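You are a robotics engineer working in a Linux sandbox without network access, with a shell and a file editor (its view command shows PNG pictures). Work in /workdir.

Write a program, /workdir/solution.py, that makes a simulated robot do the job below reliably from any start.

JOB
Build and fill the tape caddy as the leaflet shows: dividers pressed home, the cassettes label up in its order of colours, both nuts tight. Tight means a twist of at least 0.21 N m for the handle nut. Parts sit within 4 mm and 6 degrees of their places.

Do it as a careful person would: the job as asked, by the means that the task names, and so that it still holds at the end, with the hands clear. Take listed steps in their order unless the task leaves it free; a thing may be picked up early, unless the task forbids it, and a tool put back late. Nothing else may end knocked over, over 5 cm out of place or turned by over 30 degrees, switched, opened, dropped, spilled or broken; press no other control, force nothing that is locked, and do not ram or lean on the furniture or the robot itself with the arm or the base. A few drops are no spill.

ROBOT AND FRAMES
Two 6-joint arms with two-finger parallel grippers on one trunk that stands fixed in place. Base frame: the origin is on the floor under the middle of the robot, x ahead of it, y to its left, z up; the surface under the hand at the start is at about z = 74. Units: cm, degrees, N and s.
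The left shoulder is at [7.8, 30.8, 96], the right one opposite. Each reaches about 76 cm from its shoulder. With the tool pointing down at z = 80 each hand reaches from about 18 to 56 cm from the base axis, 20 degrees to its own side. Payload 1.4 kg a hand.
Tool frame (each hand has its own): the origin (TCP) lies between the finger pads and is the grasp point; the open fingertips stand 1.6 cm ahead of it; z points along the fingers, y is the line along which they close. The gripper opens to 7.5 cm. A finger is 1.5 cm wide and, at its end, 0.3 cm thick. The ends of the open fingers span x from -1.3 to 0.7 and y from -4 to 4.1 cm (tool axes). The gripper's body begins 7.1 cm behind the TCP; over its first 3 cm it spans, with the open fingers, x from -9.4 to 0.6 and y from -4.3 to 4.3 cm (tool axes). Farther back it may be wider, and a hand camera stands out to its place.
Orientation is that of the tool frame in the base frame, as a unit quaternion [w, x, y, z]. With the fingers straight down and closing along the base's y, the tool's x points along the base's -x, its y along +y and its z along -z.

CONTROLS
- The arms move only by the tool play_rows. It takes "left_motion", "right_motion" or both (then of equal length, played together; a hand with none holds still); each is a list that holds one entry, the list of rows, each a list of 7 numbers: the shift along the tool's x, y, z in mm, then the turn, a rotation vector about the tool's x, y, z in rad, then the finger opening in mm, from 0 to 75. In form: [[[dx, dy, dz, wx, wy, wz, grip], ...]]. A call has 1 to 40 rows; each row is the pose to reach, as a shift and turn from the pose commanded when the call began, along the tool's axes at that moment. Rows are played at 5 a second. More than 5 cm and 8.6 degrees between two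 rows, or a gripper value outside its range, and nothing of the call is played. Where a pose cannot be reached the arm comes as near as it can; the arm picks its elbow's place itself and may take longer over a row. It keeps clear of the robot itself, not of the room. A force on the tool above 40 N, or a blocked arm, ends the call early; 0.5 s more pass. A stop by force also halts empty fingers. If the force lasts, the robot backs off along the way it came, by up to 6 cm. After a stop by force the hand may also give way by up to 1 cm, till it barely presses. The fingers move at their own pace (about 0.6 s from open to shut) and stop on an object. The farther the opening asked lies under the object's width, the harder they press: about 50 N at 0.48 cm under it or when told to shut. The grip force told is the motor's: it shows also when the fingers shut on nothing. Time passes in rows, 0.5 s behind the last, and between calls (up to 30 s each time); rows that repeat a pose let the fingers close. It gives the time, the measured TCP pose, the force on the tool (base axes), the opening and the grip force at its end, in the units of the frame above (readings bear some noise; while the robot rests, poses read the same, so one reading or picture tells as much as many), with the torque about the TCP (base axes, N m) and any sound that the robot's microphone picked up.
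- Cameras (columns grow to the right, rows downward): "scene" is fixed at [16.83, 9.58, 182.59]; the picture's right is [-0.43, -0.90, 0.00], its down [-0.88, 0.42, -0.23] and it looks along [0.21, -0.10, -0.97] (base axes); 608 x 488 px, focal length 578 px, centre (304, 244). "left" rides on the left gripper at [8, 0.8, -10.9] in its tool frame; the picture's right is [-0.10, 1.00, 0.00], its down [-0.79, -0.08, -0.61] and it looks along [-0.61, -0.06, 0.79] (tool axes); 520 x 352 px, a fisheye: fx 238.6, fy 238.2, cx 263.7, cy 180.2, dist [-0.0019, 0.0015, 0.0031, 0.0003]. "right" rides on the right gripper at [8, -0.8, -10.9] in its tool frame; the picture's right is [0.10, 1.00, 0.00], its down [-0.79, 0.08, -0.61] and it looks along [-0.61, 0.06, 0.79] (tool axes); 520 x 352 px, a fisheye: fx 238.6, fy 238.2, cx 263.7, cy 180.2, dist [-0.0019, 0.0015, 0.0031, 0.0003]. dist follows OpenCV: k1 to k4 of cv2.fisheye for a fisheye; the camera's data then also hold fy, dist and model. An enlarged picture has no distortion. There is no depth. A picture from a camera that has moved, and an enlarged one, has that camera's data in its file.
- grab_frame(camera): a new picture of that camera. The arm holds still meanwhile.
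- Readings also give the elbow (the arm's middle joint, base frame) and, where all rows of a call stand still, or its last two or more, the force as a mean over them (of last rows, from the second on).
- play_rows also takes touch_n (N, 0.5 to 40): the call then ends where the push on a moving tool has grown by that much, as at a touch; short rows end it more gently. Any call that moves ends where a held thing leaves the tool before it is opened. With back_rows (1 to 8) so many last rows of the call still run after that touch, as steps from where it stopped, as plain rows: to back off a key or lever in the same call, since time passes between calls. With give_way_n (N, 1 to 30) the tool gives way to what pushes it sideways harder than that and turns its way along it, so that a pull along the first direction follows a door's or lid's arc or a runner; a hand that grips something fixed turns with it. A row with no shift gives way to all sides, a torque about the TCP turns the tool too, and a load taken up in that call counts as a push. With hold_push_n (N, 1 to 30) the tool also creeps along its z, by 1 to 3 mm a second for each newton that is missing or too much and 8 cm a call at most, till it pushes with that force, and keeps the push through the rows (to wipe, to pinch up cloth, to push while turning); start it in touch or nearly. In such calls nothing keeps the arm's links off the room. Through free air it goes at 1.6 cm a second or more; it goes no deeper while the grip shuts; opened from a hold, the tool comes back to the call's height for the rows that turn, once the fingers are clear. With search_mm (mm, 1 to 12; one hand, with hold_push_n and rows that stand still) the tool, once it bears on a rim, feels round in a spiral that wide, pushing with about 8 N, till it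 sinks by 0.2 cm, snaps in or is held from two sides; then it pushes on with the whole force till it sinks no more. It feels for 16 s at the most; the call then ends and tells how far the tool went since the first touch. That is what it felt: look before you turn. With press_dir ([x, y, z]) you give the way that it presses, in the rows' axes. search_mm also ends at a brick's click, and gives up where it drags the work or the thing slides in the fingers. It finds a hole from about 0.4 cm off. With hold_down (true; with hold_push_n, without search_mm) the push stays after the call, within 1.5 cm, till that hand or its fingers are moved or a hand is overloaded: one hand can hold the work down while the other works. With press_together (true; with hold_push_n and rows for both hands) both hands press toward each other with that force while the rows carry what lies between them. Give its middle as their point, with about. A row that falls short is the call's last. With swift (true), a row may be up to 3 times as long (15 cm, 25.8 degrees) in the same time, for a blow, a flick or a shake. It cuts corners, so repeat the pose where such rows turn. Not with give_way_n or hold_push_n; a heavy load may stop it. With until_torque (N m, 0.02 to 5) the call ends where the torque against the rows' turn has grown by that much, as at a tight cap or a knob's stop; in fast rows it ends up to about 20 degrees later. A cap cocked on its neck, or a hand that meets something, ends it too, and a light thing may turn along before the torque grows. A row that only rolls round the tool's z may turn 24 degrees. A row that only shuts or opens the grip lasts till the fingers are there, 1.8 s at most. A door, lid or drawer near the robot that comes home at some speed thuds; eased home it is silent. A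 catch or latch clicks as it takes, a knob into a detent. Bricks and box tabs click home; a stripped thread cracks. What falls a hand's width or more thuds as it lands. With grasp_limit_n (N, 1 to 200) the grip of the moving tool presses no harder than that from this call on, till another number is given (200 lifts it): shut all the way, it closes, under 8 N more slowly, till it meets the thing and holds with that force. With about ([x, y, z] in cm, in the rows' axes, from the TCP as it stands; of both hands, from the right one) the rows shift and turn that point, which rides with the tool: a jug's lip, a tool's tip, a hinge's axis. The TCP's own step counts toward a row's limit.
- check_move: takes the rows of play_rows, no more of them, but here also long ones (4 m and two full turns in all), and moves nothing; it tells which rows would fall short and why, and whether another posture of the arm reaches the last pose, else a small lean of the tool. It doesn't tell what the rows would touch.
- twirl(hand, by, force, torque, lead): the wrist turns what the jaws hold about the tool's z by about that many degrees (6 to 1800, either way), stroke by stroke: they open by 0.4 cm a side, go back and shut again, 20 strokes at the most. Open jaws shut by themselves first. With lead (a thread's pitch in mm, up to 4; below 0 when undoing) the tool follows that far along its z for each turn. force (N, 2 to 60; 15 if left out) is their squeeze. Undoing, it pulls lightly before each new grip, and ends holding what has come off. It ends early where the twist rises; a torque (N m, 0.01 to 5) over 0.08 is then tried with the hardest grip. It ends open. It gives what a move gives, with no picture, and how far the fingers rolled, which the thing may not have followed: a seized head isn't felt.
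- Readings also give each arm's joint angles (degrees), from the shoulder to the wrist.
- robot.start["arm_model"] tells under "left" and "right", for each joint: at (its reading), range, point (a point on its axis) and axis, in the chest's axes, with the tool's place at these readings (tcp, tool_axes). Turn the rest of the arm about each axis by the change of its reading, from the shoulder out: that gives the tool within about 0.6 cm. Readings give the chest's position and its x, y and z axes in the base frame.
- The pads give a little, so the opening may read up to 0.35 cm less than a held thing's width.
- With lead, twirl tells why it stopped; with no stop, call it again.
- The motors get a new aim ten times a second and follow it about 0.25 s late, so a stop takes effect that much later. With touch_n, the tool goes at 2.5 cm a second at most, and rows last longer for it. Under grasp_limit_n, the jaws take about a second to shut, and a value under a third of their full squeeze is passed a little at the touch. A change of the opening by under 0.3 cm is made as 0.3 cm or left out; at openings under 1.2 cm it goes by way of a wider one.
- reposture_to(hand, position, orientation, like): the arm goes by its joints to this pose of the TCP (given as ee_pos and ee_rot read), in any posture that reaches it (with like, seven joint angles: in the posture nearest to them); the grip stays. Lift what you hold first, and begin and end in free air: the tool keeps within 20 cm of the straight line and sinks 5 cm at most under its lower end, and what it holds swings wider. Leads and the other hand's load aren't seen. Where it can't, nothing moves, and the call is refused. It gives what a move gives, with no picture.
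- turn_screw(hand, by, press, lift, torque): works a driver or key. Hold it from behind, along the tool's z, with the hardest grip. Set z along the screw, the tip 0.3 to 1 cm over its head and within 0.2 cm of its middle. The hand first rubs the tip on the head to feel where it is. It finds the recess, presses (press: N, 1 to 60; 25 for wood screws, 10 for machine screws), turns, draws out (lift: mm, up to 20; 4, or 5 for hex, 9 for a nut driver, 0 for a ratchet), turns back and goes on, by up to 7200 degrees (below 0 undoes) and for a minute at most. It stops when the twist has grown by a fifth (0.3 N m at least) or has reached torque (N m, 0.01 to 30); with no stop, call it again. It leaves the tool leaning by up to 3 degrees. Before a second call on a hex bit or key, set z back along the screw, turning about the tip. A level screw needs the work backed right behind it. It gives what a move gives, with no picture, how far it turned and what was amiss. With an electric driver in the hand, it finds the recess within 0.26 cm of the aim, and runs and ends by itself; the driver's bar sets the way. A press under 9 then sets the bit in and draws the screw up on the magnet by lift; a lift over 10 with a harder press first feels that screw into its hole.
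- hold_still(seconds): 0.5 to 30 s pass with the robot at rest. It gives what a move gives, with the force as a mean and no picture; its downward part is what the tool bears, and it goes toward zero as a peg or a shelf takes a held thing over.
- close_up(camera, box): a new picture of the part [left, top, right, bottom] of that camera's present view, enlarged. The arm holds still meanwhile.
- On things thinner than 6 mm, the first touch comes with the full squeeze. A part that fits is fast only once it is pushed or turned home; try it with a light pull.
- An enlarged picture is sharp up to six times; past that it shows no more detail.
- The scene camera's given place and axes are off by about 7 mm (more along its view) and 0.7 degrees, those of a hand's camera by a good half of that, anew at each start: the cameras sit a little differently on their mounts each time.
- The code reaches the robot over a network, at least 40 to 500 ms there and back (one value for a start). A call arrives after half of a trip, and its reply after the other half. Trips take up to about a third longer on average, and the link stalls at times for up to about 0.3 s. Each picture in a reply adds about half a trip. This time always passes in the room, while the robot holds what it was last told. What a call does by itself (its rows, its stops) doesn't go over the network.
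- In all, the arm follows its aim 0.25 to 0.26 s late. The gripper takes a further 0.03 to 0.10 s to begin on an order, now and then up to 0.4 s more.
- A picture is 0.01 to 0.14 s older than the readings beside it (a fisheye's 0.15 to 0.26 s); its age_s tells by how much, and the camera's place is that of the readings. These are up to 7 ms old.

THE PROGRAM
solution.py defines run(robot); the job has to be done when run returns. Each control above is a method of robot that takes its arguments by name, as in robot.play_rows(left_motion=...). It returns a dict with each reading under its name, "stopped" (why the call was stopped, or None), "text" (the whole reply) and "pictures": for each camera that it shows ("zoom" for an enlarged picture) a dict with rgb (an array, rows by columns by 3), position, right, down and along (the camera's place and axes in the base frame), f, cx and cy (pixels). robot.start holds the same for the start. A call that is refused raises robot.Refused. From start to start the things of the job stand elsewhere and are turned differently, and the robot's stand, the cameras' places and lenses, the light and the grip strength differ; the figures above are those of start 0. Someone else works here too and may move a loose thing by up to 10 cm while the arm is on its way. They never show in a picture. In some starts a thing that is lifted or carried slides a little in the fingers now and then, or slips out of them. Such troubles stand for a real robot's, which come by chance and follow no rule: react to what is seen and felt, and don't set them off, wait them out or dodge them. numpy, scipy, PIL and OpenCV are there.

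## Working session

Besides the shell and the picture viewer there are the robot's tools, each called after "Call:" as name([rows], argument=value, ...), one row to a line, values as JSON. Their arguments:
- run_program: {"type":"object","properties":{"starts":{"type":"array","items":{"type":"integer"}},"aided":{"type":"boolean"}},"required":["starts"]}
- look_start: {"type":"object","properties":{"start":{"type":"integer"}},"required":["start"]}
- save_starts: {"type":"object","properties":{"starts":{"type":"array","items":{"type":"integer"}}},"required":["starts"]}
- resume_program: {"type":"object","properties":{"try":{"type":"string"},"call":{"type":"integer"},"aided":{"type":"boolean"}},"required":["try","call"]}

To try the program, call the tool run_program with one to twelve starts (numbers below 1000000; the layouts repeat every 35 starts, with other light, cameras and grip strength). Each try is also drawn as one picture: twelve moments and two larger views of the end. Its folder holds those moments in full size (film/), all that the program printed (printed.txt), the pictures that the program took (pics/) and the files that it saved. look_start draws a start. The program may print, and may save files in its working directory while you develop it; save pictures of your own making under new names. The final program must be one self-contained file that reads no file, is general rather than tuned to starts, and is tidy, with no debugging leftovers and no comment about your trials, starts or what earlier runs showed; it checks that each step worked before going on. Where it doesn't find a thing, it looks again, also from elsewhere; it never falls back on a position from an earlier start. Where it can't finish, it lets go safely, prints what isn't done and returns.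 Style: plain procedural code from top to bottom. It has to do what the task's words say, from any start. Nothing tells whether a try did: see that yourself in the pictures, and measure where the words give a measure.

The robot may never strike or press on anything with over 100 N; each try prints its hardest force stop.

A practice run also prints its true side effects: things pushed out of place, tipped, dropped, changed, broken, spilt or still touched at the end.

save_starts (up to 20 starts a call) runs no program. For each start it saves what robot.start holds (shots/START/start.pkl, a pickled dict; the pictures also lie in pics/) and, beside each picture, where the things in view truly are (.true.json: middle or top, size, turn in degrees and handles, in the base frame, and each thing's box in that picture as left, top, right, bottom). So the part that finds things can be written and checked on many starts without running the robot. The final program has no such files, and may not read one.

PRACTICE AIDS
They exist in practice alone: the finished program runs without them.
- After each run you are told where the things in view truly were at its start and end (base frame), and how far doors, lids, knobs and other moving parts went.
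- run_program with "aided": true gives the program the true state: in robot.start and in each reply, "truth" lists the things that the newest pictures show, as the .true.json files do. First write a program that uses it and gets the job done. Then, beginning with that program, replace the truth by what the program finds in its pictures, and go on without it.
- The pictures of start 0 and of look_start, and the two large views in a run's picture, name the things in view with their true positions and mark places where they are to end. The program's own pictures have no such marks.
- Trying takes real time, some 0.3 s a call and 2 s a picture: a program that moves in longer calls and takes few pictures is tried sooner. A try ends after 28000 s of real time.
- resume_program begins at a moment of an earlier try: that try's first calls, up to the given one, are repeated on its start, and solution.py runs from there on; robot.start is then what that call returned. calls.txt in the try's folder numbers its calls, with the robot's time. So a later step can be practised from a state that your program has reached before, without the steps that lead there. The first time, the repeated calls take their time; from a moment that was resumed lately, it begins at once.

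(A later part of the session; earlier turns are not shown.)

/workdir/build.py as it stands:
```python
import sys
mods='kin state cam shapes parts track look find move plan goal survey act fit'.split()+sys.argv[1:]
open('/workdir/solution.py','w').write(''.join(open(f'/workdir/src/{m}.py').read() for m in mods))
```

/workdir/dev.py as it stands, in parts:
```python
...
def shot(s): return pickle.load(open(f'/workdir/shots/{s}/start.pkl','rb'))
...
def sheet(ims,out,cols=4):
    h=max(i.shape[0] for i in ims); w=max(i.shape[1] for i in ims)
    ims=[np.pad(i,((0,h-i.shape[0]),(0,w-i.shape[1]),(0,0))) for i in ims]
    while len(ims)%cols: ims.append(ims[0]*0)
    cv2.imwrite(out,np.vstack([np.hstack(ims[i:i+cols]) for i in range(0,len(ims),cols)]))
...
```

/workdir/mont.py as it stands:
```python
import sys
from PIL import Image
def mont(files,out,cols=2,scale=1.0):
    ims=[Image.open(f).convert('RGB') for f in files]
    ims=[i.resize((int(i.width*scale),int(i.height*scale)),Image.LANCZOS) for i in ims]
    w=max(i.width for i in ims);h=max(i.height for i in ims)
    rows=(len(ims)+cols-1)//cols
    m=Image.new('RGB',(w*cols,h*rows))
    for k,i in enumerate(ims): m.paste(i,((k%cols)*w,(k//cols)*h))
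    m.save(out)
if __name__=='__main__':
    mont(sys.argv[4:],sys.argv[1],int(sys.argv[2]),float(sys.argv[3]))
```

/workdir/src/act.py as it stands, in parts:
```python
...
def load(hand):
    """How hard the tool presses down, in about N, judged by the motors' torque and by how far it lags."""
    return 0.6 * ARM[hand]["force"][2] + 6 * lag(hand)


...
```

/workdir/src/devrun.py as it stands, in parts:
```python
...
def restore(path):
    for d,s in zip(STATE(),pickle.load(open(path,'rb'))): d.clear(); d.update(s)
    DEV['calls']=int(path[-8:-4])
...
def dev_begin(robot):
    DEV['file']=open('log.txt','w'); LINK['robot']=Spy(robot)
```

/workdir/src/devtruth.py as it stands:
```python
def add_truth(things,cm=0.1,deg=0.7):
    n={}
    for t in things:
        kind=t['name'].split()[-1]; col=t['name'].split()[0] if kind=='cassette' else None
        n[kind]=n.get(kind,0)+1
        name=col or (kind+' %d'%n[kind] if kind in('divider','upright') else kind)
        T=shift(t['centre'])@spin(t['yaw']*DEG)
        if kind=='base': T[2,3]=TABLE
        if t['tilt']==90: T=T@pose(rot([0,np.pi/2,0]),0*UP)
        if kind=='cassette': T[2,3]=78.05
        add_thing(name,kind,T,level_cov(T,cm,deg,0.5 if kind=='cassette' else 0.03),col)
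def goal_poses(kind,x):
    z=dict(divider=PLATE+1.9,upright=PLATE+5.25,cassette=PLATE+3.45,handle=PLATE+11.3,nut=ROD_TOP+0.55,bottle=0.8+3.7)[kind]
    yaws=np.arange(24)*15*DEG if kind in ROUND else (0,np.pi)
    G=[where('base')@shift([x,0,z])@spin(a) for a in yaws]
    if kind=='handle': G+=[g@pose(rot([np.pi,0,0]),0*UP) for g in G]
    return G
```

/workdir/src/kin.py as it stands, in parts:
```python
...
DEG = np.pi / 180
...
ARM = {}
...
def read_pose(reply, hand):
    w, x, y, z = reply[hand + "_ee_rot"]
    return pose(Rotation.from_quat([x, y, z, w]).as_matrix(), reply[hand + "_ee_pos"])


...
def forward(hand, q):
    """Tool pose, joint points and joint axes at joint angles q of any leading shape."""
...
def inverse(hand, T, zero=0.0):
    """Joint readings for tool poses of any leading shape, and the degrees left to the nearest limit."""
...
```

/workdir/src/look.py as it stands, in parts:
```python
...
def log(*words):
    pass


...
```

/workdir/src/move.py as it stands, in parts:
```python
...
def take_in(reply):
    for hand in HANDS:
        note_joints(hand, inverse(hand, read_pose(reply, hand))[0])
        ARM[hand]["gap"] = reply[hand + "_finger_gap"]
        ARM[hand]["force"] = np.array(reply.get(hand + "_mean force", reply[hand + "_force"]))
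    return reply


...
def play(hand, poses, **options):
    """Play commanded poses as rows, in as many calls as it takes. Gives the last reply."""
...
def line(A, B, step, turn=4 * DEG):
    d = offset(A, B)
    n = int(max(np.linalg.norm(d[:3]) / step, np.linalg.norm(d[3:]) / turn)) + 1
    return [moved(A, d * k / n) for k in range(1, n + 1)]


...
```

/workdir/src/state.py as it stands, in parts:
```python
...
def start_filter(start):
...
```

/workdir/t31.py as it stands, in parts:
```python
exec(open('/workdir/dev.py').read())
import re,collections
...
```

```bash
cd /workdir && cat > t32.py <<'E'
exec(open('/workdir/dev.py').read())
start_filter(shot(0))
R=pickle.load(open('runs/017_start0/rec.pkl','rb'))
D=[]
for n,h,f1,f2,C,T,F,M,gap in R:
    qc,q=inverse(h,C)[0],inverse(h,T)[0]
    Tt,P,A=forward(h,q)
    tau=np.einsum('jc,c->j',np.cross(A,(Tt[:3,3]-P)/100),F)+A@M
    D.append((n,h,f1,f2,np.degrees(q-qc),tau,np.array(F),(T-C)[:3,3]*10,np.degrees(q)))
import matplotlib; matplotlib.use('Agg'); import matplotlib.pyplot as plt
fig,ax=plt.subplots(2,3,figsize=(15,9))
for j in range(6):
    for sel,c in ((lambda d:d[3] in('press','lower') or d[2]=='wiggle','r'),(lambda d:not(d[3] in('press','lower') or d[2]=='wiggle'),'b')):
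        x=np.array([(d[4][j],d[5][j]) for d in D if sel(d)]); ax.flat[j].plot(x[:,0],x[:,1],c+'.',ms=4)
    ax.flat[j].grid(); ax.flat[j].set_title('joint %d'%(j+1))
plt.tight_layout(); plt.savefig('v/k.png',dpi=80)
E
python t32.py; grep -E "sink|FITTED|BLOCKED|sighted" runs/017_start0/log.txt | cut -c1-150 | sed -n '1,200p' | awk '{ $2="";$3=""; print}' | head -120
```

```text
[171   sighted right doubt 0.040 [0.07 0.25 4.47 0.03 0.04 0.43]
[175   sighted right doubt 0.038 [-0.16 0.06 1.68 0.01 0.14 0.14]
[176   sighted scene doubt 0.038 [-0.16 0.06 1.68 0. 0.14 0.14]
[179   sighted left doubt 0.031 [-0.19 0.1 1.69 0.04 0.23 0.1 ]
[187   sink 0.136 [0.9 0.5 0.4] 2.1 [-0.38 -0.3 12.89 -0.17 -0.25 -0.19]
[188   sink 0.235 [ 1. 1.8 -0.2] 2.33 [-0.41 -0.22 10.38 -0.17 -0.25 -0.19]
[189   sink 0.405 [0.2 0.5 0.8] 3.95 [-0.33 -0.53 8.57 -0.16 -0.25 -0.19]
[190   sink 0.394 [-3. -2.4 0.9] 3.95 [ 0.06 -0.75 4.95 -0.16 -0.36 -0.17]
[191   sink 0.354 [-2.9 -1.5 0.1] 3.23 [-0.58 -1. 1.05 -0.16 -0.47 -0.15]
[192   sink 0.613 [0.2 1.2 6.4] 8.56 [-0.81 -0.46 0.15 -0.28 -0.47 -0.15]
[199   sighted right doubt 0.045 [-0. -0.03 -0.02 -0.79 0.06 -0.07]
[199   FITTED divider 6 True [-0.02 -0.26 -0.2 -0.79 0.06 -0.07]
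[257   sighted right doubt 0.049 [-0.06 0.2 4.81 0.47 0.04 0.09]
[260   sighted right doubt 0.047 [ 0.08 0.02 1.57 -0.02 -0.11 0.51]
[261   sighted scene doubt 0.036 [ 0.09 0.06 1.57 -0.18 -0.07 0.7 ]
[264   sighted left doubt 0.032 [ 0.12 0.06 1.55 -0.1 -0.09 0.65]
[267   sink 0.17 [-0.7 -1.4 -0.7] -1.03 [-0.3 0.53 9.56 0.07 0.36 0.27]
[268   sink 0.219 [-1.3 -0.6 0.3] -0.143 [-0.91 -0.78 6.55 0.07 0.16 0.11]
[269   sink 0.197 [-1.3 -0.8 0. ] -0.454 [-0.35 -0.12 2.84 0.08 0.23 0.21]
[270   sink 0.375 [-1.6 -0.5 0.4] 0.854 [-0.34 -0.35 1.16 -0.02 0.13 0.27]
[271   sink 0.593 [-4.9 -1. 7. ] 6.12 [-1.15 -0.56 0.04 -0.43 0.05 0.06]
[279   sighted right doubt 0.047 [-0.02 -0.05 0.03 0.34 -0.06 0.13]
[279   FITTED divider 1 True [-0.24 -0.52 0.32 0.34 -0.06 0.13]
[344   sighted right doubt 0.059 [ 0.2 -0.03 4.83 0.03 0.45 0.29]
[347   sighted right doubt 0.042 [ 0.1 0.15 1.81 -0.04 -0.35 -0.07]
[348   sighted scene doubt 0.042 [ 0.1 0.15 1.81 -0.03 -0.34 -0.07]
[351   sighted left doubt 0.030 [ 0.12 0.15 1.82 -0.16 -0.48 -0.24]
[355   sink 0.143 [3. 2.4 2. ] 3.06 [ 0.33 -1.19 11.56 -0.26 0.11 -0.1 ]
[356   sink 0.402 [-1.7 -2.4 1.4] 4.26 [-0.36 -0.25 10.67 -0.04 0.1 -0.09]
[357   sink 0.662 [0.8 1.2 9.2] 10.5 [-0.7 -0.69 9.77 0.19 0.21 -0.08]
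[365   BLOCKED divider 2 0.926
[369   sighted right doubt 0.033 [-0.18 -0.32 1.65 0.56 -0.13 0.37]
[370   sighted scene doubt 0.032 [-0.18 -0.33 1.66 0.6 -0.15 0.45]
[374   sighted left doubt 0.032 [-0.17 -0.34 1.67 0.52 -0.15 0.38]
[379   sink 0.388 [ 0.5 -0.6 1.2] 1.8 [-0.53 0.14 13.21 -0.02 0.03 0.02]
[380   sink 0.277 [-2.7 -1.6 -0.4] 0.176 [0.17 0.54 8.62 0.1 0.04 0.03]
[381   sink 0.377 [0. 0.2 1.3] 1.79 [0.28 0.66 6.12 0.1 0.05 0.03]
[382   sink 0.357 [0.8 0.1 1.1] 1.55 [-0.19 0.6 2.41 0.1 0.05 0.02]
[383   sink 0.476 [0.5 0.9 4.9] 4.55 [ 0.41 0.79 0.1 -0.01 0.05 0.02]
[392   sighted right doubt 0.049 [-0.02 -0.01 0.02 0.46 0.27 0.05]
[392   FITTED divider 2 True [-0.17 -0.08 0.16 0.46 0.27 0.05]
[432   sighted right doubt 0.040 [0.12 0.08 4.82 0.13 0.14 0.18]
[435   sighted right doubt 0.039 [0.11 0.06 1.81 0.1 0.08 0.15]
[436   sighted scene doubt 0.038 [0.11 0.06 1.82 0.07 0.09 0.19]
[439   sighted left doubt 0.037 [ 0.17 0.06 1.81 -0.1 0.08 0.01]
[442   sink 0.33 [ 0.4 -0.1 1.1] 2.04 [-0.16 0.03 11.26 -0.23 -0.06 0.14]
[443   sink 0.62 [3.2 0.9 8.4] 8.16 [-0.48 -0.43 10.64 -0.12 -0.06 0.14]
[451   BLOCKED divider 3 0.989
[455   sighted right doubt 0.142 [-0.15 0.13 1.93 0.34 -0.6 -0.29]
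[456   sighted scene doubt 0.142 [-0.15 0.13 1.93 0.37 -0.58 -0.28]
[459   sighted left doubt 0.038 [-0.16 0.23 1.74 -0.18 -0.38 -0.03]
[463   sink 0.0854 [-0.8 -0.7 -0.1] 1.2 [ 0.06 0.38 11.78 0.11 0.17 0.2 ]
[464   sink 0.345 [-0.9 0. 0.5] 3.11 [-0.33 0.39 10.87 0.11 0.17 0.2 ]
[465   sink 0.475 [2.2 0.9 4.7] 6.41 [-0.4 0.38 8.66 0.11 0.17 0.2 ]
[466   sink 0.754 [2.9 1.8 9.9] 11.2 [-0.53 -0.05 7.95 -0. 0.28 0.2 ]
[474   BLOCKED divider 3 0.783
[478   sighted right doubt 0.148 [-0.09 -0.02 1.76 -0.25 0.29 0.01]
[479   sighted scene doubt 0.148 [-0.08 -0.02 1.76 -0.25 0.3 0.01]
[482   sighted left doubt 0.031 [-0.12 0.01 1.81 -0.1 0.29 0.01]
[485   sink 0.259 [1.3 0.6 0.5] 1.56 [-0.62 -0.21 13.04 0.12 0.17 0.13]
[486   sink 0.218 [-2. -1. -1.3] 0.235 [ 0.15 -0.22 9.16 0. 0.07 0.01]
[487   sink 0.328 [ 0.8 -0.2 -0.4] 1.43 [ 0.34 -0.4 6.78 0. -0.16 0.01]
[488   sink 0.277 [-2.7 -2.7 0. ] 1.37 [ 0.87 0.44 2.81 0.11 -0.16 0.01]
[489   sink 0.287 [2.5 0.9 5.1] 4.49 [ 1.72 0.48 -0.56 0.23 -0.16 -0.1 ]
[499   sighted right doubt 0.047 [-0.02 0. -0.02 0.72 -0.18 -0.13]
[499   FITTED divider 3 True [-0.25 0. -0.2 0.72 -0.18 -0.13]
[541   sighted right doubt 0.068 [-0.24 0. 4.68 0.12 -0.48 -0.24]
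[544   sighted right doubt 0.059 [ 0. -0.08 1.5 0.51 0.24 -0.12]
[545   sighted scene doubt 0.038 [ 0.01 -0.03 1.5 0.64 0.3 0.08]
[548   sighted left doubt 0.031 [ 0.05 -0.03 1.49 0.74 0.19 0.08]
[549   sink 0.208 [ 0. -0.2 1.4] 1.97 [ 0.64 -0.46 13.07 0.74 0.2 0.08]
[550   sink 0.186 [0.3 0.8 1.2] 1.71 [ 0.54 -0.85 9.38 0.5 0.33 0.3 ]
[551   sink 0.423 [-6. -1.7 7.4] 6.86 [-0.85 -1.7 8.5 0. 0.91 -0.09]
[552   sink 0.711 [-10.7 -1.3 13.8] 12.4 [-0.88 -2.03 8.06 -0.4 1.18 -0.07]
[558   sink 0.348 [-1.5 0.3 2.4] 2.69 [-1.3 -3.76 0.57 0.03 0.38 0.95]
[559   sink 0.556 [-12.1 -1.3 12.7] 10.1 [-1.52 -4.1 -0.68 -0.33 0.76 0.91]
[569   sighted right doubt 0.056 [-0.04 -0.22 -0.07 -0.24 -0.22 0.48]
[569   FITTED divider 4 True [-0.43 -2.24 -0.68 -0.24 -0.22 0.48]
[588   sighted right doubt 0.077 [ 0.3 -0.11 15.08 -0.44 -0.17 0.36]
[592   sighted right doubt 0.082 [ 0.12 -0.05 13.68 -0.03 -0.72 -0.12]
[593   sighted scene doubt 0.080 [ 0.15 -0.11 13.71 -0.4 -0.75 -0.91]
[596   sighted left doubt 0.032 [ 0.12 -0.07 13.67 -0.01 -0.58 -0.87]
[600   sink -0.153 [ 1.2 3.1 -0.1] 1.14 [ 0.32 -0.53 134.63 0. -0.19 -0.13]
[601   sink -0.173 [0.9 3.1 0.1] 1.14 [ -0.52 -1.12 130.97 0.16 -0.04 -0.17]
[602   sink 0.0265 [ 0.7 2. -0.4] 2.04 [ -0.3 -0.82 129.48 0.16 -0.04 -0.16]
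[603   sink -0.0737 [0.4 2.7 0.6] 2.04 [ 0.14 -0.7 125.01 0.16 0.01 -0.01]
[604   sink -0.0247 [ 0.3 1.6 -1.1] 1.31 [ 1.03 -0.57 112.63 0.42 0.12 -0.2 ]
[605   sink 0.134 [-0.2 1.1 -0.6] 2.56 [ 1.31 -0.61 101.28 0.52 0.31 -0.09]
[606   sink 0.422 [-0.8 0.1 0.4] 4.89 [ 1.64 -0.44 91.24 0.69 0.72 -0.11]
[607   sink 0.39 [ 0.8 -0.6 1.2] 5.18 [ 2.05 0.27 78.07 0.85 0.88 -0.15]
[608   sink 0.448 [0. 0.4 0.6] 5.17 [ 1.2 -0.39 65.64 0.7 0.89 -0.15]
[609   sink 0.445 [0.6 2.4 0.5] 5.09 [ 1.18 0.13 52.72 0.87 1.13 0.12]
[610   sink 0.463 [0.8 0.8 0.6] 5.25 [ 1.08 0.25 40.01 1.03 1.03 0.32]
[611   sink 0.359 [-0.1 -1.9 -0.7] 3.85 [ 1.23 0.88 25.95 0.87 0.88 0.36]
[612   sink 0.496 [0.9 0.8 0.7] 5.52 [ 1.33 0.99 14.35 0.87 1.04 0.32]
[613   sink 0.505 [0.6 0.9 0.1] 5.21 [ 1.16 0.73 10.94 0.87 1.04 0.32]
[614   sink 0.564 [-1.8 -1.6 2. ] 6.7 [1.46 1.24 8.05 0.86 0.85 0.21]
[615   sink 0.373 [ 0.8 -0.3 -0.2] 4.24 [1.89 0.8 2.58 0.7 0.7 0.25]
[634   sighted right doubt 0.058 [-0.02 0.13 0.03 -0.35 0.01 -0.4 ]
[634   FITTED upright 1 False [-0.22 1.32 0.31 -0.35 0.01 -0.4 ]
[651   sighted right doubt 0.038 [ 0.13 -0.1 15.21 -0.26 0.06 -0.05]
[654   sighted right doubt 0.035 [-0.07 -0.13 13.66 -0.47 -0.15 0.34]
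[655   sighted scene doubt 0.033 [-0.07 -0.14 13.66 -0.47 -0.16 0.29]
[658   sighted left doubt 0.032 [-0.07 -0.13 13.63 -0.63 -0.1 0.43]
[660   sink 0.0147 [2.5 0.9 0.7] 0.841 [ -0.63 0.04 134.47 -0.04 -0.12 0.44]
[661   sink -0.00511 [ 2. 1.5 -0.3] 0.122 [ -0.31 -0.11 130.83 -0.03 -0.09 0.32]
[662   sink 0.025 [ 1.8 1.7 -0.7] 0.0629 [ -0.7 0.33 127.66 -0.03 -0. 0.45]
[663   sink -0.0547 [0.5 0.6 0.1] 0.0644 [ 0.55 -0.16 113.95 -0.02 0.03 0.34]
[664   sink -0.00496 [ 2.6 1.5 -0.4] 0.063 [ 1.29 -0.46 101.48 -0.02 -0.08 0.32]
[665   sink 0.184 [ 0.9 0. -0.5] 1.14 [ 1.45 -0.7 90.45 0.23 0.03 0.34]
[666   sink 0.273 [0.2 0.4 0.8] 2.45 [ 1.73 -0.76 78.42 0.46 0.24 0.39]
[667   sink 0.282 [0.7 0.1 0.4] 2.26 [ 1.64 -0.58 65.53 0.57 0.37 0.3 ]
[668   sink 0.3 [ 0. 0.2 -0.6] 1.77 [ 1.23 -0.38 52.73 0.7 0.36 0.3 ]
[669   sink 0.308 [ 0.2 0.8 -0.3] 2 [ 1.21 -0.27 39.77 0.59 0.48 0.32]
[670   sink 0.245 [-0.2 0.3 1.1] 2.46 [ 1.09 -0.58 26.09 0.46 0.48 0.32]
[671   sink 0.302 [-0.3 0.5 0.7] 2.57 [ 1.24 -0.5 13.69 0.59 0.45 0.43]
[672   sink 0.341 [0.8 0.4 0.1] 2.44 [ 1.17 -0.29 10.62 0.7 0.56 0.46]
[673   sink 0.351 [ 0. 0.4 -0.9] 1.9 [ 0.68 -0.84 7.17 0.59 0.45 0.43]
[674   sink 0.29 [0.4 0.8 0.8] 2.55 [ 0.09 -1. 3.05 0.59 0.42 0.54]
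[675   sink 0.349 [0.8 1.3 4.9] 5.37 [ 0.53 -0.71 0.18 0.7 0.45 0.43]Traceback (most recent call last):
  File "/workdir/t32.py", line 10, in <module>
    import matplotlib; matplotlib.use('Agg'); import matplotlib.pyplot as plt
    ^^^^^^^^^^^^^^^^^
ModuleNotFoundError: No module named 'matplotlib'
```

```bash
cd /workdir && cat > plot.py <<'E'
import cv2,numpy as np
def panel(series,title,size=(480,360)):
    im=np.full((size[1],size[0],3),255,np.uint8); A=np.vstack([np.asarray(s[0]) for s in series if len(s[0])])
    lo,hi=A.min(0),A.max(0); pad=(hi-lo)*.05+1e-9; lo-=pad; hi+=pad
    f=lambda p:(int((p[0]-lo[0])/(hi[0]-lo[0])*(size[0]-1)),int((hi[1]-p[1])/(hi[1]-lo[1])*(size[1]-1)))
    for a in (0,1):
        st=10**np.floor(np.log10((hi[a]-lo[a])/2)); st*=(2 if (hi[a]-lo[a])/st>10 else 1)
        for v in np.arange(np.ceil(lo[a]/st),hi[a]/st)*st:
            p,q=((v,lo[1]),(v,hi[1])) if a==0 else ((lo[0],v),(hi[0],v))
            cv2.line(im,f(p),f(q),(120,)*3 if abs(v)<1e-9 else (220,)*3); cv2.putText(im,'%.3g'%v,(f(p)[0]+2,f(p)[1]-3),0,.38,(0,0,0))
    for s in series:
        for p in s[0]: cv2.circle(im,f(p),2,s[1],-1)
        if len(s)>2: cv2.polylines(im,[np.array([f(p) for p in s[0]],np.int32)],False,s[1])
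    cv2.putText(im,title,(60,16),0,.5,(0,100,0)); return im
E
python - <<'E'
s=open('/workdir/t32.py').read()
s=s[:s.index('import matplotlib')]+'''
from plot import panel
hot=lambda d:d[3] in('press','lower') or d[2]=='wiggle'
ims=[panel([([(d[4][j],d[5][j]) for d in D if not hot(d) and d[1]=='right'],(255,0,0)),([(d[4][j],d[5][j]) for d in D if hot(d) and d[1]=='right'],(0,0,255))],'joint %d dq vs torque'%(j+1)) for j in range(6)]
ims+=[panel([([(d[0],d[7][j]) for d in D if d[1]=='right' and np.abs(d[7]).max()<8],(255,0,0),1)],'lead %d by call'%j) for j in range(3)]
sheet(ims,'v/k.png',3)
'''
open('/workdir/t32.py','w').write(s)
E
python t32.py
```

```text
(no output)
```

View /workdir/v/k.png

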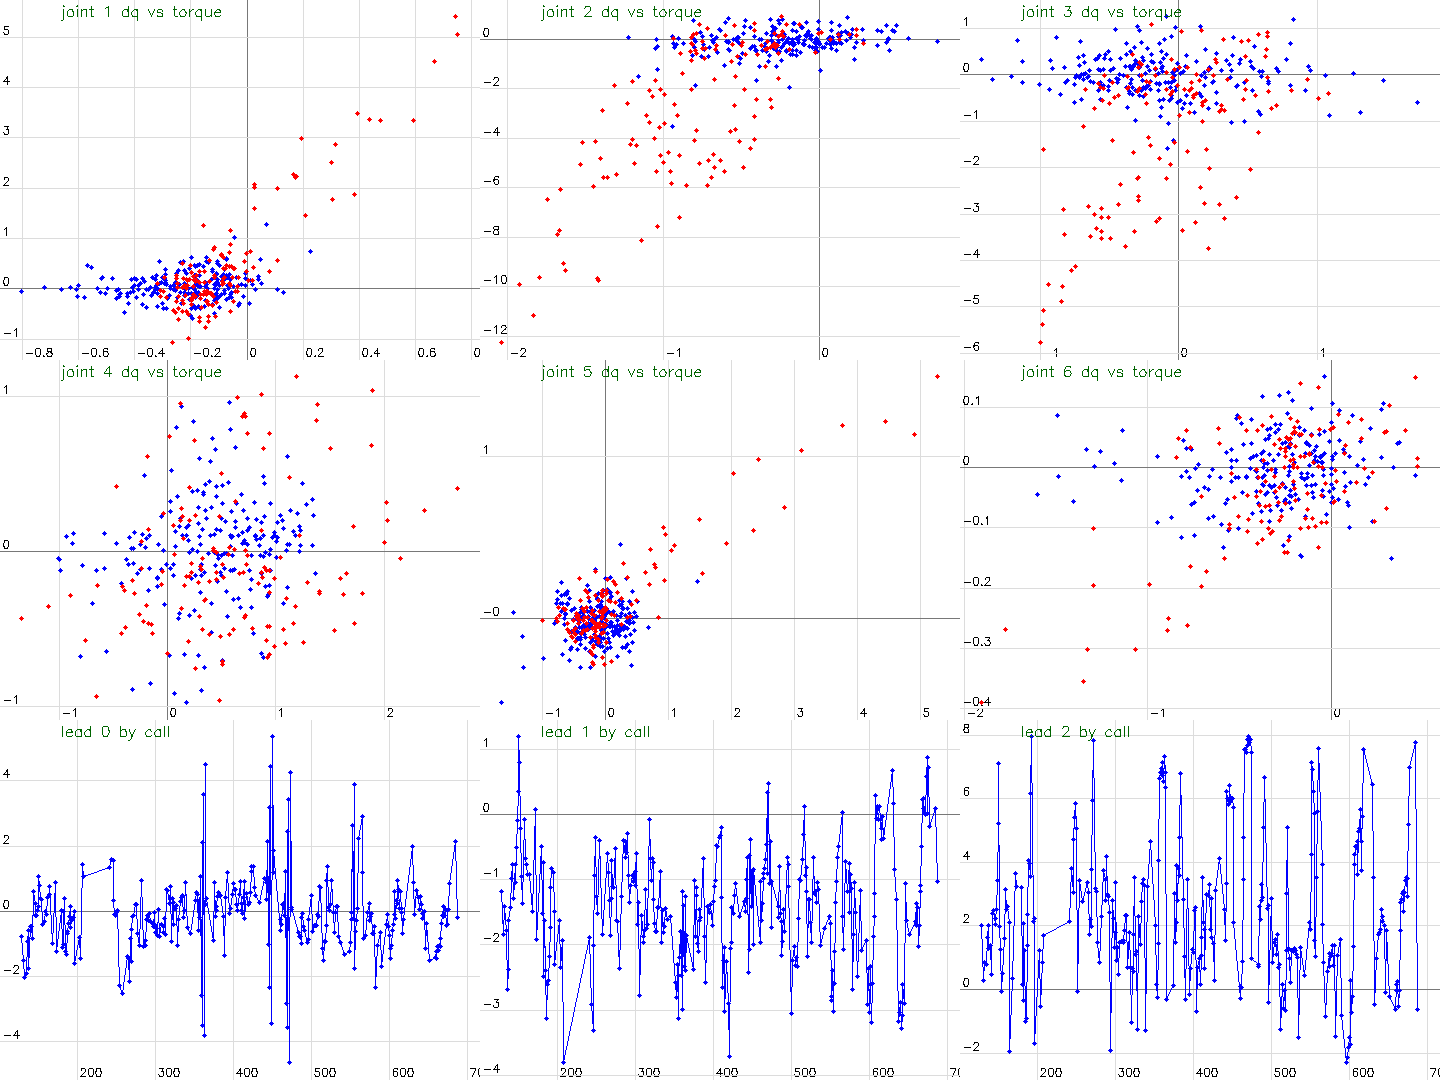

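```bash
cd /workdir/runs/017_start0; grep -E "^\[(54[0-8]|45[3-9]) " log.txt | cut -c1-130; python ../../mont.py ../../v/m.jpg 3 1 o0544.jpg o0545.jpg o0548.jpg o0455.jpg o0459.jpg o0482.jpg
```

```text
[453 733s 26] track right divider 3 share 0.296 54 surprise 0.925 [-0.    0.11 -0.02  0.18 -0.01 -0.02] 
[454 733s 26] track right base share 0.755 269 surprise 2.02 [ 0.07 -0.04 -0.01 -0.08  0.13 -0.03] 
[455 733s 27] track right base share 0.725 40 surprise 0.914 [-0.01  0.01  0.01  0.01 -0.02 -0.  ] 
[455 733s 27] track right divider 3 share 0.302 43 surprise 0.962 [-0.    0.11 -0.01  0.13  0.    0.01] 
[455 733s 27] sighted right doubt 0.142 [-0.15  0.13  1.93  0.34 -0.6  -0.29]
[456 733s 27] track scene base share 0.861 72 surprise 0.304 [-0.01  0.02 -0.01 -0.    0.    0.02] 
[456 733s 27] sighted scene doubt 0.142 [-0.15  0.13  1.93  0.37 -0.58 -0.28]
[458 738s 27] track left base share 0.878 123 surprise 0.657 [-0.06 -0.02 -0.04 -0.1   0.08  0.09] 
[459 738s 27] track left base share 0.629 232 surprise 7.78 [-0.05  0.01  0.05  0.06 -0.06 -0.06] WIDE
[459 738s 27] track left divider 3 share 0.944 54 surprise 7.24 [-0.1   0.1  -0.11 -0.6   0.23  0.29] 
[459 738s 27] sighted left doubt 0.038 [-0.16  0.23  1.74 -0.18 -0.38 -0.03]
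[540 865s 31] track right base share 0.863 182 surprise 2.29 [-0.02 -0.1  -0.06 -0.06 -0.18  0.19] 
[541 865s 31] track right base share 0.921 114 surprise 2.46 [-0.    0.01  0.02  0.   -0.05 -0.04] 
[541 865s 31] track right divider 4 share 0.48 25 surprise 0.0464 [-0.    0.01 -0.    0.05 -0.01  0.02] 
[541 865s 31] sighted right doubt 0.068 [-0.24  0.    4.68  0.12 -0.48 -0.24]
[541 865s 31] settled 0 0.245 [0.3 0.6 0.2]
[543 868s 31] track right base share 0.823 186 surprise 4.19 [-0.06 -0.05 -0.03  0.01 -0.04  0.14] 
[544 868s 31] track right base share 0.663 101 surprise 1.62 [-0.01  0.    0.01 -0.02 -0.03 -0.04] 
[544 868s 31] track right divider 4 share 0.542 24 surprise 0.118 [-0.    0.   -0.    0.03 -0.01  0.04] 
[544 868s 31] sighted right doubt 0.059 [ 0.   -0.08  1.5   0.51  0.24 -0.12]
[545 868s 32] track scene base share 0.992 119 surprise 1.06 [-0.    0.01 -0.04 -0.03 -0.02 -0.  ] 
[545 868s 32] track scene divider 4 share 0.583 12 surprise 1.2 [ 0.01  0.04 -0.02  0.12  0.09  0.22] 
[545 868s 32] sighted scene doubt 0.038 [ 0.01 -0.03  1.5   0.64  0.3   0.08]
[547 873s 32] track left base share 0.923 143 surprise 0.909 [-0.06  0.01  0.03  0.03  0.02  0.01] 
[548 873s 32] track left base share 0.873 71 surprise 12.9 [-0.    0.07 -0.01 -0.02  0.02  0.15] 
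[548 873s 32] track left divider 4 share 0.714 63 surprise 4.85 [ 0.04 -0.05  0.03  0.    0.11  0.1 ] 
[548 873s 32] sighted left doubt 0.031 [ 0.05 -0.03  1.49  0.74  0.19  0.08]
[548 873s 32] settled 0 0.044 [ 0.1  0.1 -0.2]
```

View /workdir/v/m.jpg

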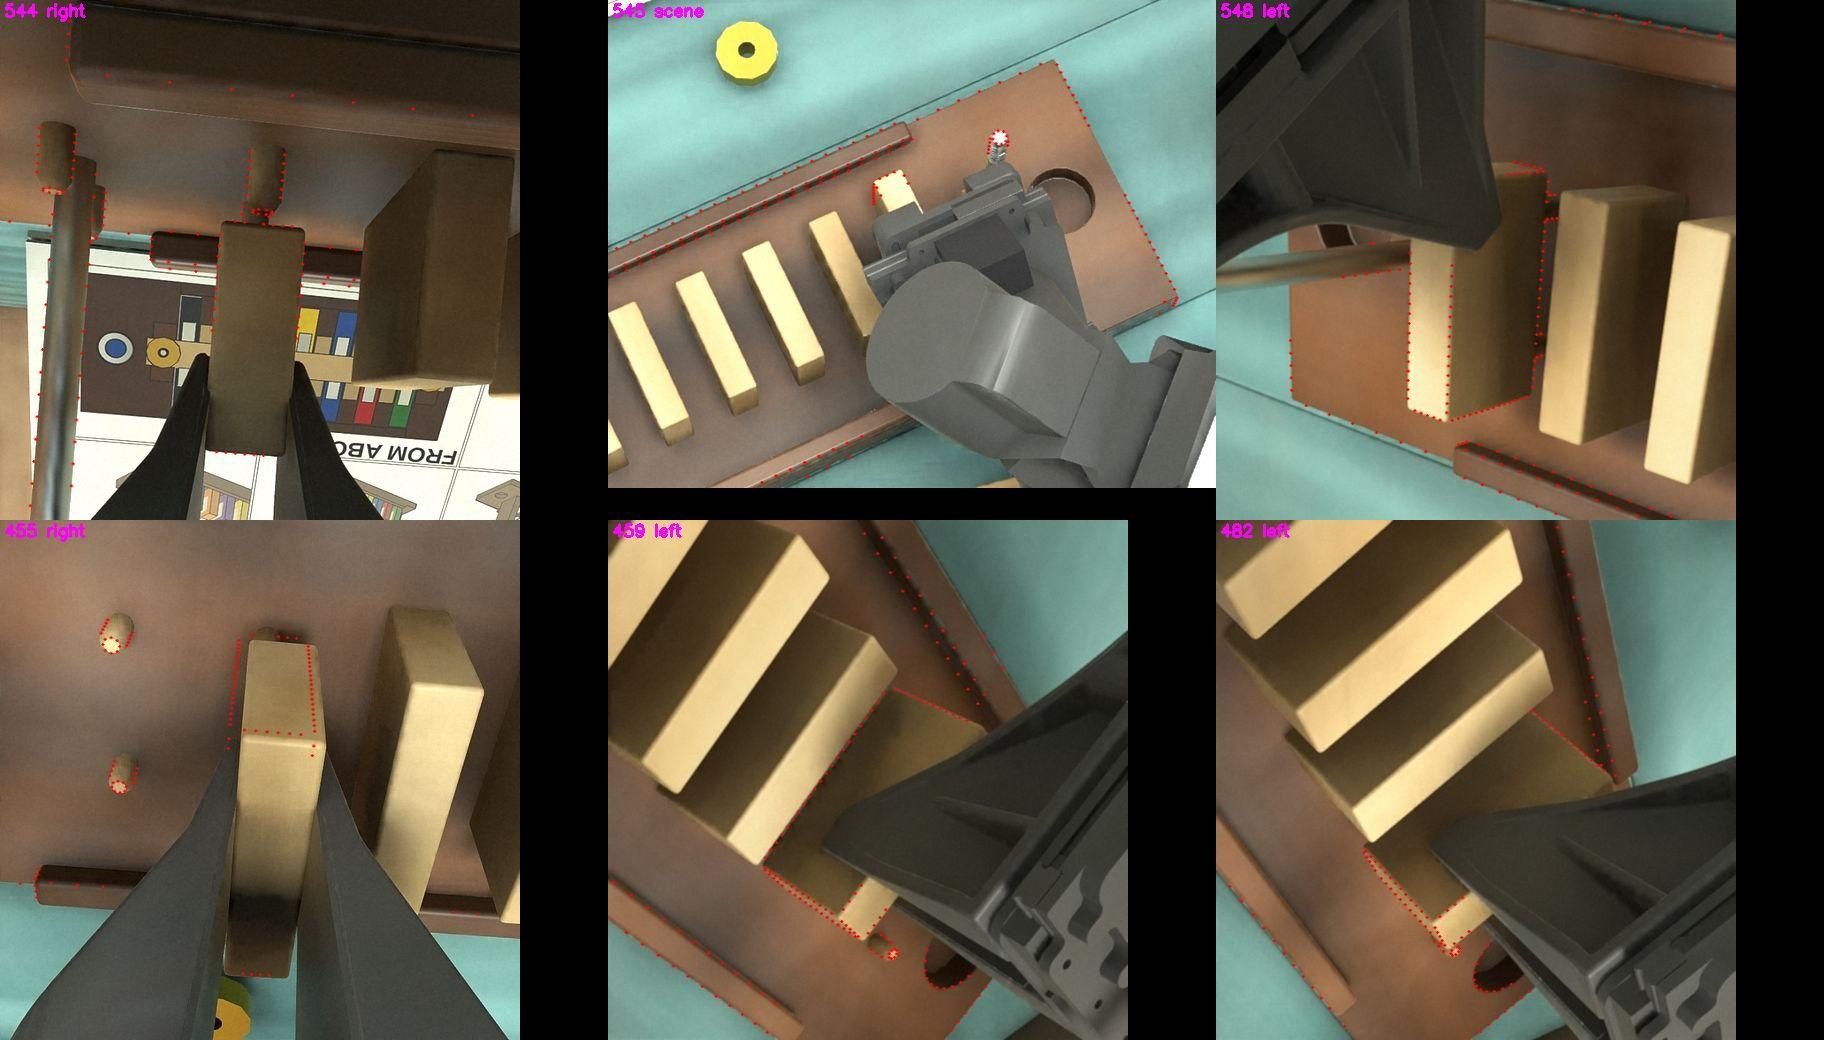

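```bash
cd /workdir && cat > src/exp8.py <<'E'
K=np.array([5,6,5,0.4,0.3,0.25])/DEG
def lever(hand,point,q):
    T,P,A=forward(hand,q); return np.cross(A,(point-P)/100)
def run(robot):
    dev_begin(robot); restore('/workdir/runs/017_start0/state0569.pkl'); hand='right'
    rec=[r for r in pickle.load(open('/workdir/runs/017_start0/rec.pkl','rb')) if r[0]==564][0]
    ARM[hand].update(command=rec[4],grip=0.0); take_in(robot.start)
    def tell(tag,r):
        q=ARM[hand]['joints']; T,P,A=forward(hand,q); F=ARM[hand]['force']
        log(tag,'F',F,'M',np.array(r[hand+'_wrist_torque']),'dq',np.degrees(q-inverse(hand,ARM[hand]['command'])[0]),'tau',lever(hand,T[:3,3],q)@F+A@r[hand+'_wrist_torque'],'p',T[:3,3])
    log(np.degrees(ARM[hand]['joints']),read_pose(robot.start,hand)[:3,2])
    for k in range(3):
        T=forward(hand,ARM[hand]['joints'])[0]; tell('relax',play(hand,line(ARM[hand]['command'],T,0.4)+[T]))
    q0=ARM[hand]['joints'].copy(); p=forward(hand,q0)[0][:3,3]
    for F in [(0,0,5),(0,0,10),(0,0,15),(0,0,20),(0,0,25),(0,0,15),(5,0,15),(-5,0,15),(0,5,15),(0,-5,15),(0,0,15),(0,0,5),(0,0,0)]:
        T=forward(hand,q0-lever(hand,p,q0)@np.array(F,float)/K)[0]
        tell(str(F),play(hand,line(ARM[hand]['command'],T,0.4,2*DEG)+[T]*2))
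E
python build.py devrun exp8
```

```text
(no output)
```

Call:
resume_program(try="017_start0", call=564)

```text
start 0: the program ran to its end; ended at 928 s after 16 calls; force stops 0; side effects: tc divider2 is still touched; picture: runs/018_start0/film.png
truly, at the start (base frame, cm): caddy base middle [45.0, -1.0, 81.7], turned -90.0 degrees; caddy upright middle [44.5, -25.1, 79.2], turned -116.0 degrees; caddy upright middle [44.5, -33.1, 79.2], turned -112.0 degrees; caddy handle middle [32.9, -5.9, 74.8], turned 80.0 degrees; head cleaner bottle middle [31.7, -24.2, 77.7], turned -170.0 degrees; green cassette middle [36.6, 28.6, 78.0], turned -83.0 degrees; red cassette middle [35.3, 38.4, 78.0], turned -83.0 degrees; blue cassette middle [37.4, 22.0, 78.0], turned -83.0 degrees; yellow cassette middle [36.1, 31.8, 78.0], turned -83.0 degrees; purple cassette middle [34.9, 41.6, 78.0], turned -83.0 degrees; orange cassette middle [37.0, 25.3, 78.0], turned -83.0 degrees; black cassette middle [35.7, 35.1, 78.0], turned -83.0 degrees; tape divider middle [38.0, -24.4, 74.7], turned 0.0 degrees; tape divider middle [54.5, -38.0, 74.7], turned 166.0 degrees; tape divider middle [31.2, -31.5, 74.7], turned -102.0 degrees; tape divider middle [57.1, 4.8, 74.7], turned 44.0 degrees
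truly, at the end (base frame, cm): caddy base middle [45.4, -1.0, 81.7], turned -89.0 degrees; caddy upright middle [44.5, -25.1, 79.2], turned -116.0 degrees; caddy upright middle [44.5, -33.1, 79.2], turned -112.0 degrees; caddy handle middle [32.9, -5.9, 74.8], turned 80.0 degrees; head cleaner bottle middle [31.7, -24.2, 77.7], turned -170.0 degrees; green cassette middle [36.6, 28.6, 78.0], turned -83.0 degrees; red cassette middle [35.3, 38.4, 78.0], turned -83.0 degrees; blue cassette middle [37.4, 22.0, 78.0], turned -83.0 degrees; yellow cassette middle [36.1, 31.8, 78.0], turned -83.0 degrees; purple cassette middle [34.9, 41.6, 78.0], turned -83.0 degrees; orange cassette middle [37.0, 25.3, 78.0], turned -83.0 degrees; black cassette middle [35.7, 35.1, 78.0], turned -83.0 degrees; tape divider middle [45.2, 9.8, 77.9], turned -88.0 degrees; tape divider middle [45.5, -7.0, 77.9], turned -89.0 degrees; tape divider middle [45.3, 6.4, 77.9], turned -89.0 degrees; tape divider middle [45.3, 3.1, 77.9], turned -89.0 degrees
```

```bash
cd /workdir && cut -c14-220 runs/018_start0/log.txt
```

```text
43.15  31.34 132.58 -34.32 126.27  28.4 ] [ 0.86 -0.01 -0.51]
relax F [-2.9  1.2  1. ] M [ 0.09 -0.31  0.07] dq [-0.11 -0.45  0.19 -0.08 -0.19 -0.14] tau [ 1.19 -0.49 -0.06 -0.21 -0.25  0.09] p [42.84 -6.69 79.86]
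relax F [-1.   1.4 -0.3] M [-0.09 -0.15  0.03] dq [-0.05 -0.13  0.08 -0.03 -0.13 -0.01] tau [ 0.78  0.04 -0.05 -0.04 -0.2  -0.03] p [42.84 -6.69 79.91]
relax F [ 2.6  1.9 -3.7] M [ 0.01 -0.18  0.02] dq [ 0.06 -0.05 -0.    0.08  0.05  0.05] tau [ 0.11  0.86 -0.37 -0.14 -0.27  0.08] p [42.81 -6.66 79.93]
(0, 0, 5) F [2.93 2.65 0.37] M [-0.11  0.1  -0.09] dq [-0.15 -0.47  0.13 -2.16  0.22  0.06] tau [ 0.2  -0.64 -1.49 -0.58 -0.14  0.07] p [42.7  -6.68 79.85]
(0, 0, 10) F [3.   3.24 3.33] M [-0.19  0.03 -0.07] dq [-0.33 -0.88 -0.01 -3.9   0.38  0.06] tau [ 0.42 -1.92 -2.48 -1.09 -0.02  0.03] p [42.64 -6.68 79.76]
(0, 0, 15) F [2.23 1.29 5.89] M [-0.02 -0.24  0.05] dq [-0.13 -1.09 -0.23 -5.75  1.16 -0.01] tau [-0.   -2.97 -2.75 -1.46  0.3   0.02] p [42.5  -6.59 79.64]
(0, 0, 20) F [ 1.26  1.5  10.  ] M [-0.17  0.22 -0.11] dq [-0.13 -1.28 -0.3  -7.77  1.71 -0.03] tau [ 0.14 -4.1  -3.19 -1.53  0.41  0.  ] p [42.38 -6.6  79.46]
(0, 0, 25) F [ 3.11  2.33 12.07] M [-0.18 -0.08 -0.11] dq [-0.27 -1.62 -0.05 -9.84  2.47 -0.1 ] tau [ 0.01 -5.45 -4.69 -2.37  0.63  0.03] p [42.21 -6.87 79.26]
(0, 0, 15) F [1.46 1.83 7.28] M [-0.31  0.11 -0.09] dq [-0.28 -1.    0.06 -6.42  1.03 -0.19] tau [ 0.24 -3.05 -2.59 -1.18  0.33 -0.12] p [42.53 -6.68 79.6 ]
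(5, 0, 15) F [4.17 1.17 6.77] M [-0.01 -0.22 -0.06] dq [-0.2  -1.14 -0.27 -7.45  1.75 -0.  ] tau [-0.62 -3.53 -3.49 -1.81  0.55  0.08] p [42.3 -6.5 79.5]
(-5, 0, 15) F [-0.91  0.75  5.11] M [ 0.   -0.33 -0.04] dq [-0.12 -1.03  0.02 -4.28  0.34 -0.09] tau [ 0.45 -2.3  -1.57 -0.97  0.26  0.06] p [42.64 -6.72 79.71]
(0, 5, 15) F [0.73 3.98 6.96] M [-0.06 -0.21  0.09] dq [-0.06 -1.17 -0.42 -6.89 -1.28  0.82] tau [ 1.37 -3.47 -3.26 -1.69 -0.16  0.09] p [42.52 -6.9  79.52]
(0, -5, 15) F [ 1.04 -0.96  6.33] M [-0.2  -0.16 -0.12] dq [-0.41 -1.1   0.11 -4.48  3.14 -0.87] tau [-0.72 -2.58 -1.75 -0.94  0.76 -0.14] p [42.43 -6.38 79.67]
(0, 0, 15) F [3.81 2.16 5.12] M [-0.07 -0.12 -0.03] dq [-0.19 -1.16 -0.07 -5.9   1.08  0.09] tau [-0.13 -2.82 -3.1  -1.53  0.26  0.06] p [42.48 -6.63 79.64]
(0, 0, 5) F [ 1.78  2.07 -2.28] M [-0.06 -0.31 -0.06] dq [-0.03 -0.74  0.15 -1.63 -0.24  0.25] tau [ 0.28  0.31 -0.62 -0.31 -0.11  0.06] p [42.54 -6.53 79.86]
(0, 0, 0) F [ 2.27  2.54 -4.84] M [-0.08 -0.15 -0.04] dq [-0.16 -0.57  0.45  0.38 -1.06  0.21] tau [ 0.36  1.37 -0.05  0.07 -0.36  0.05] p [42.58 -6.64 79.93]
```

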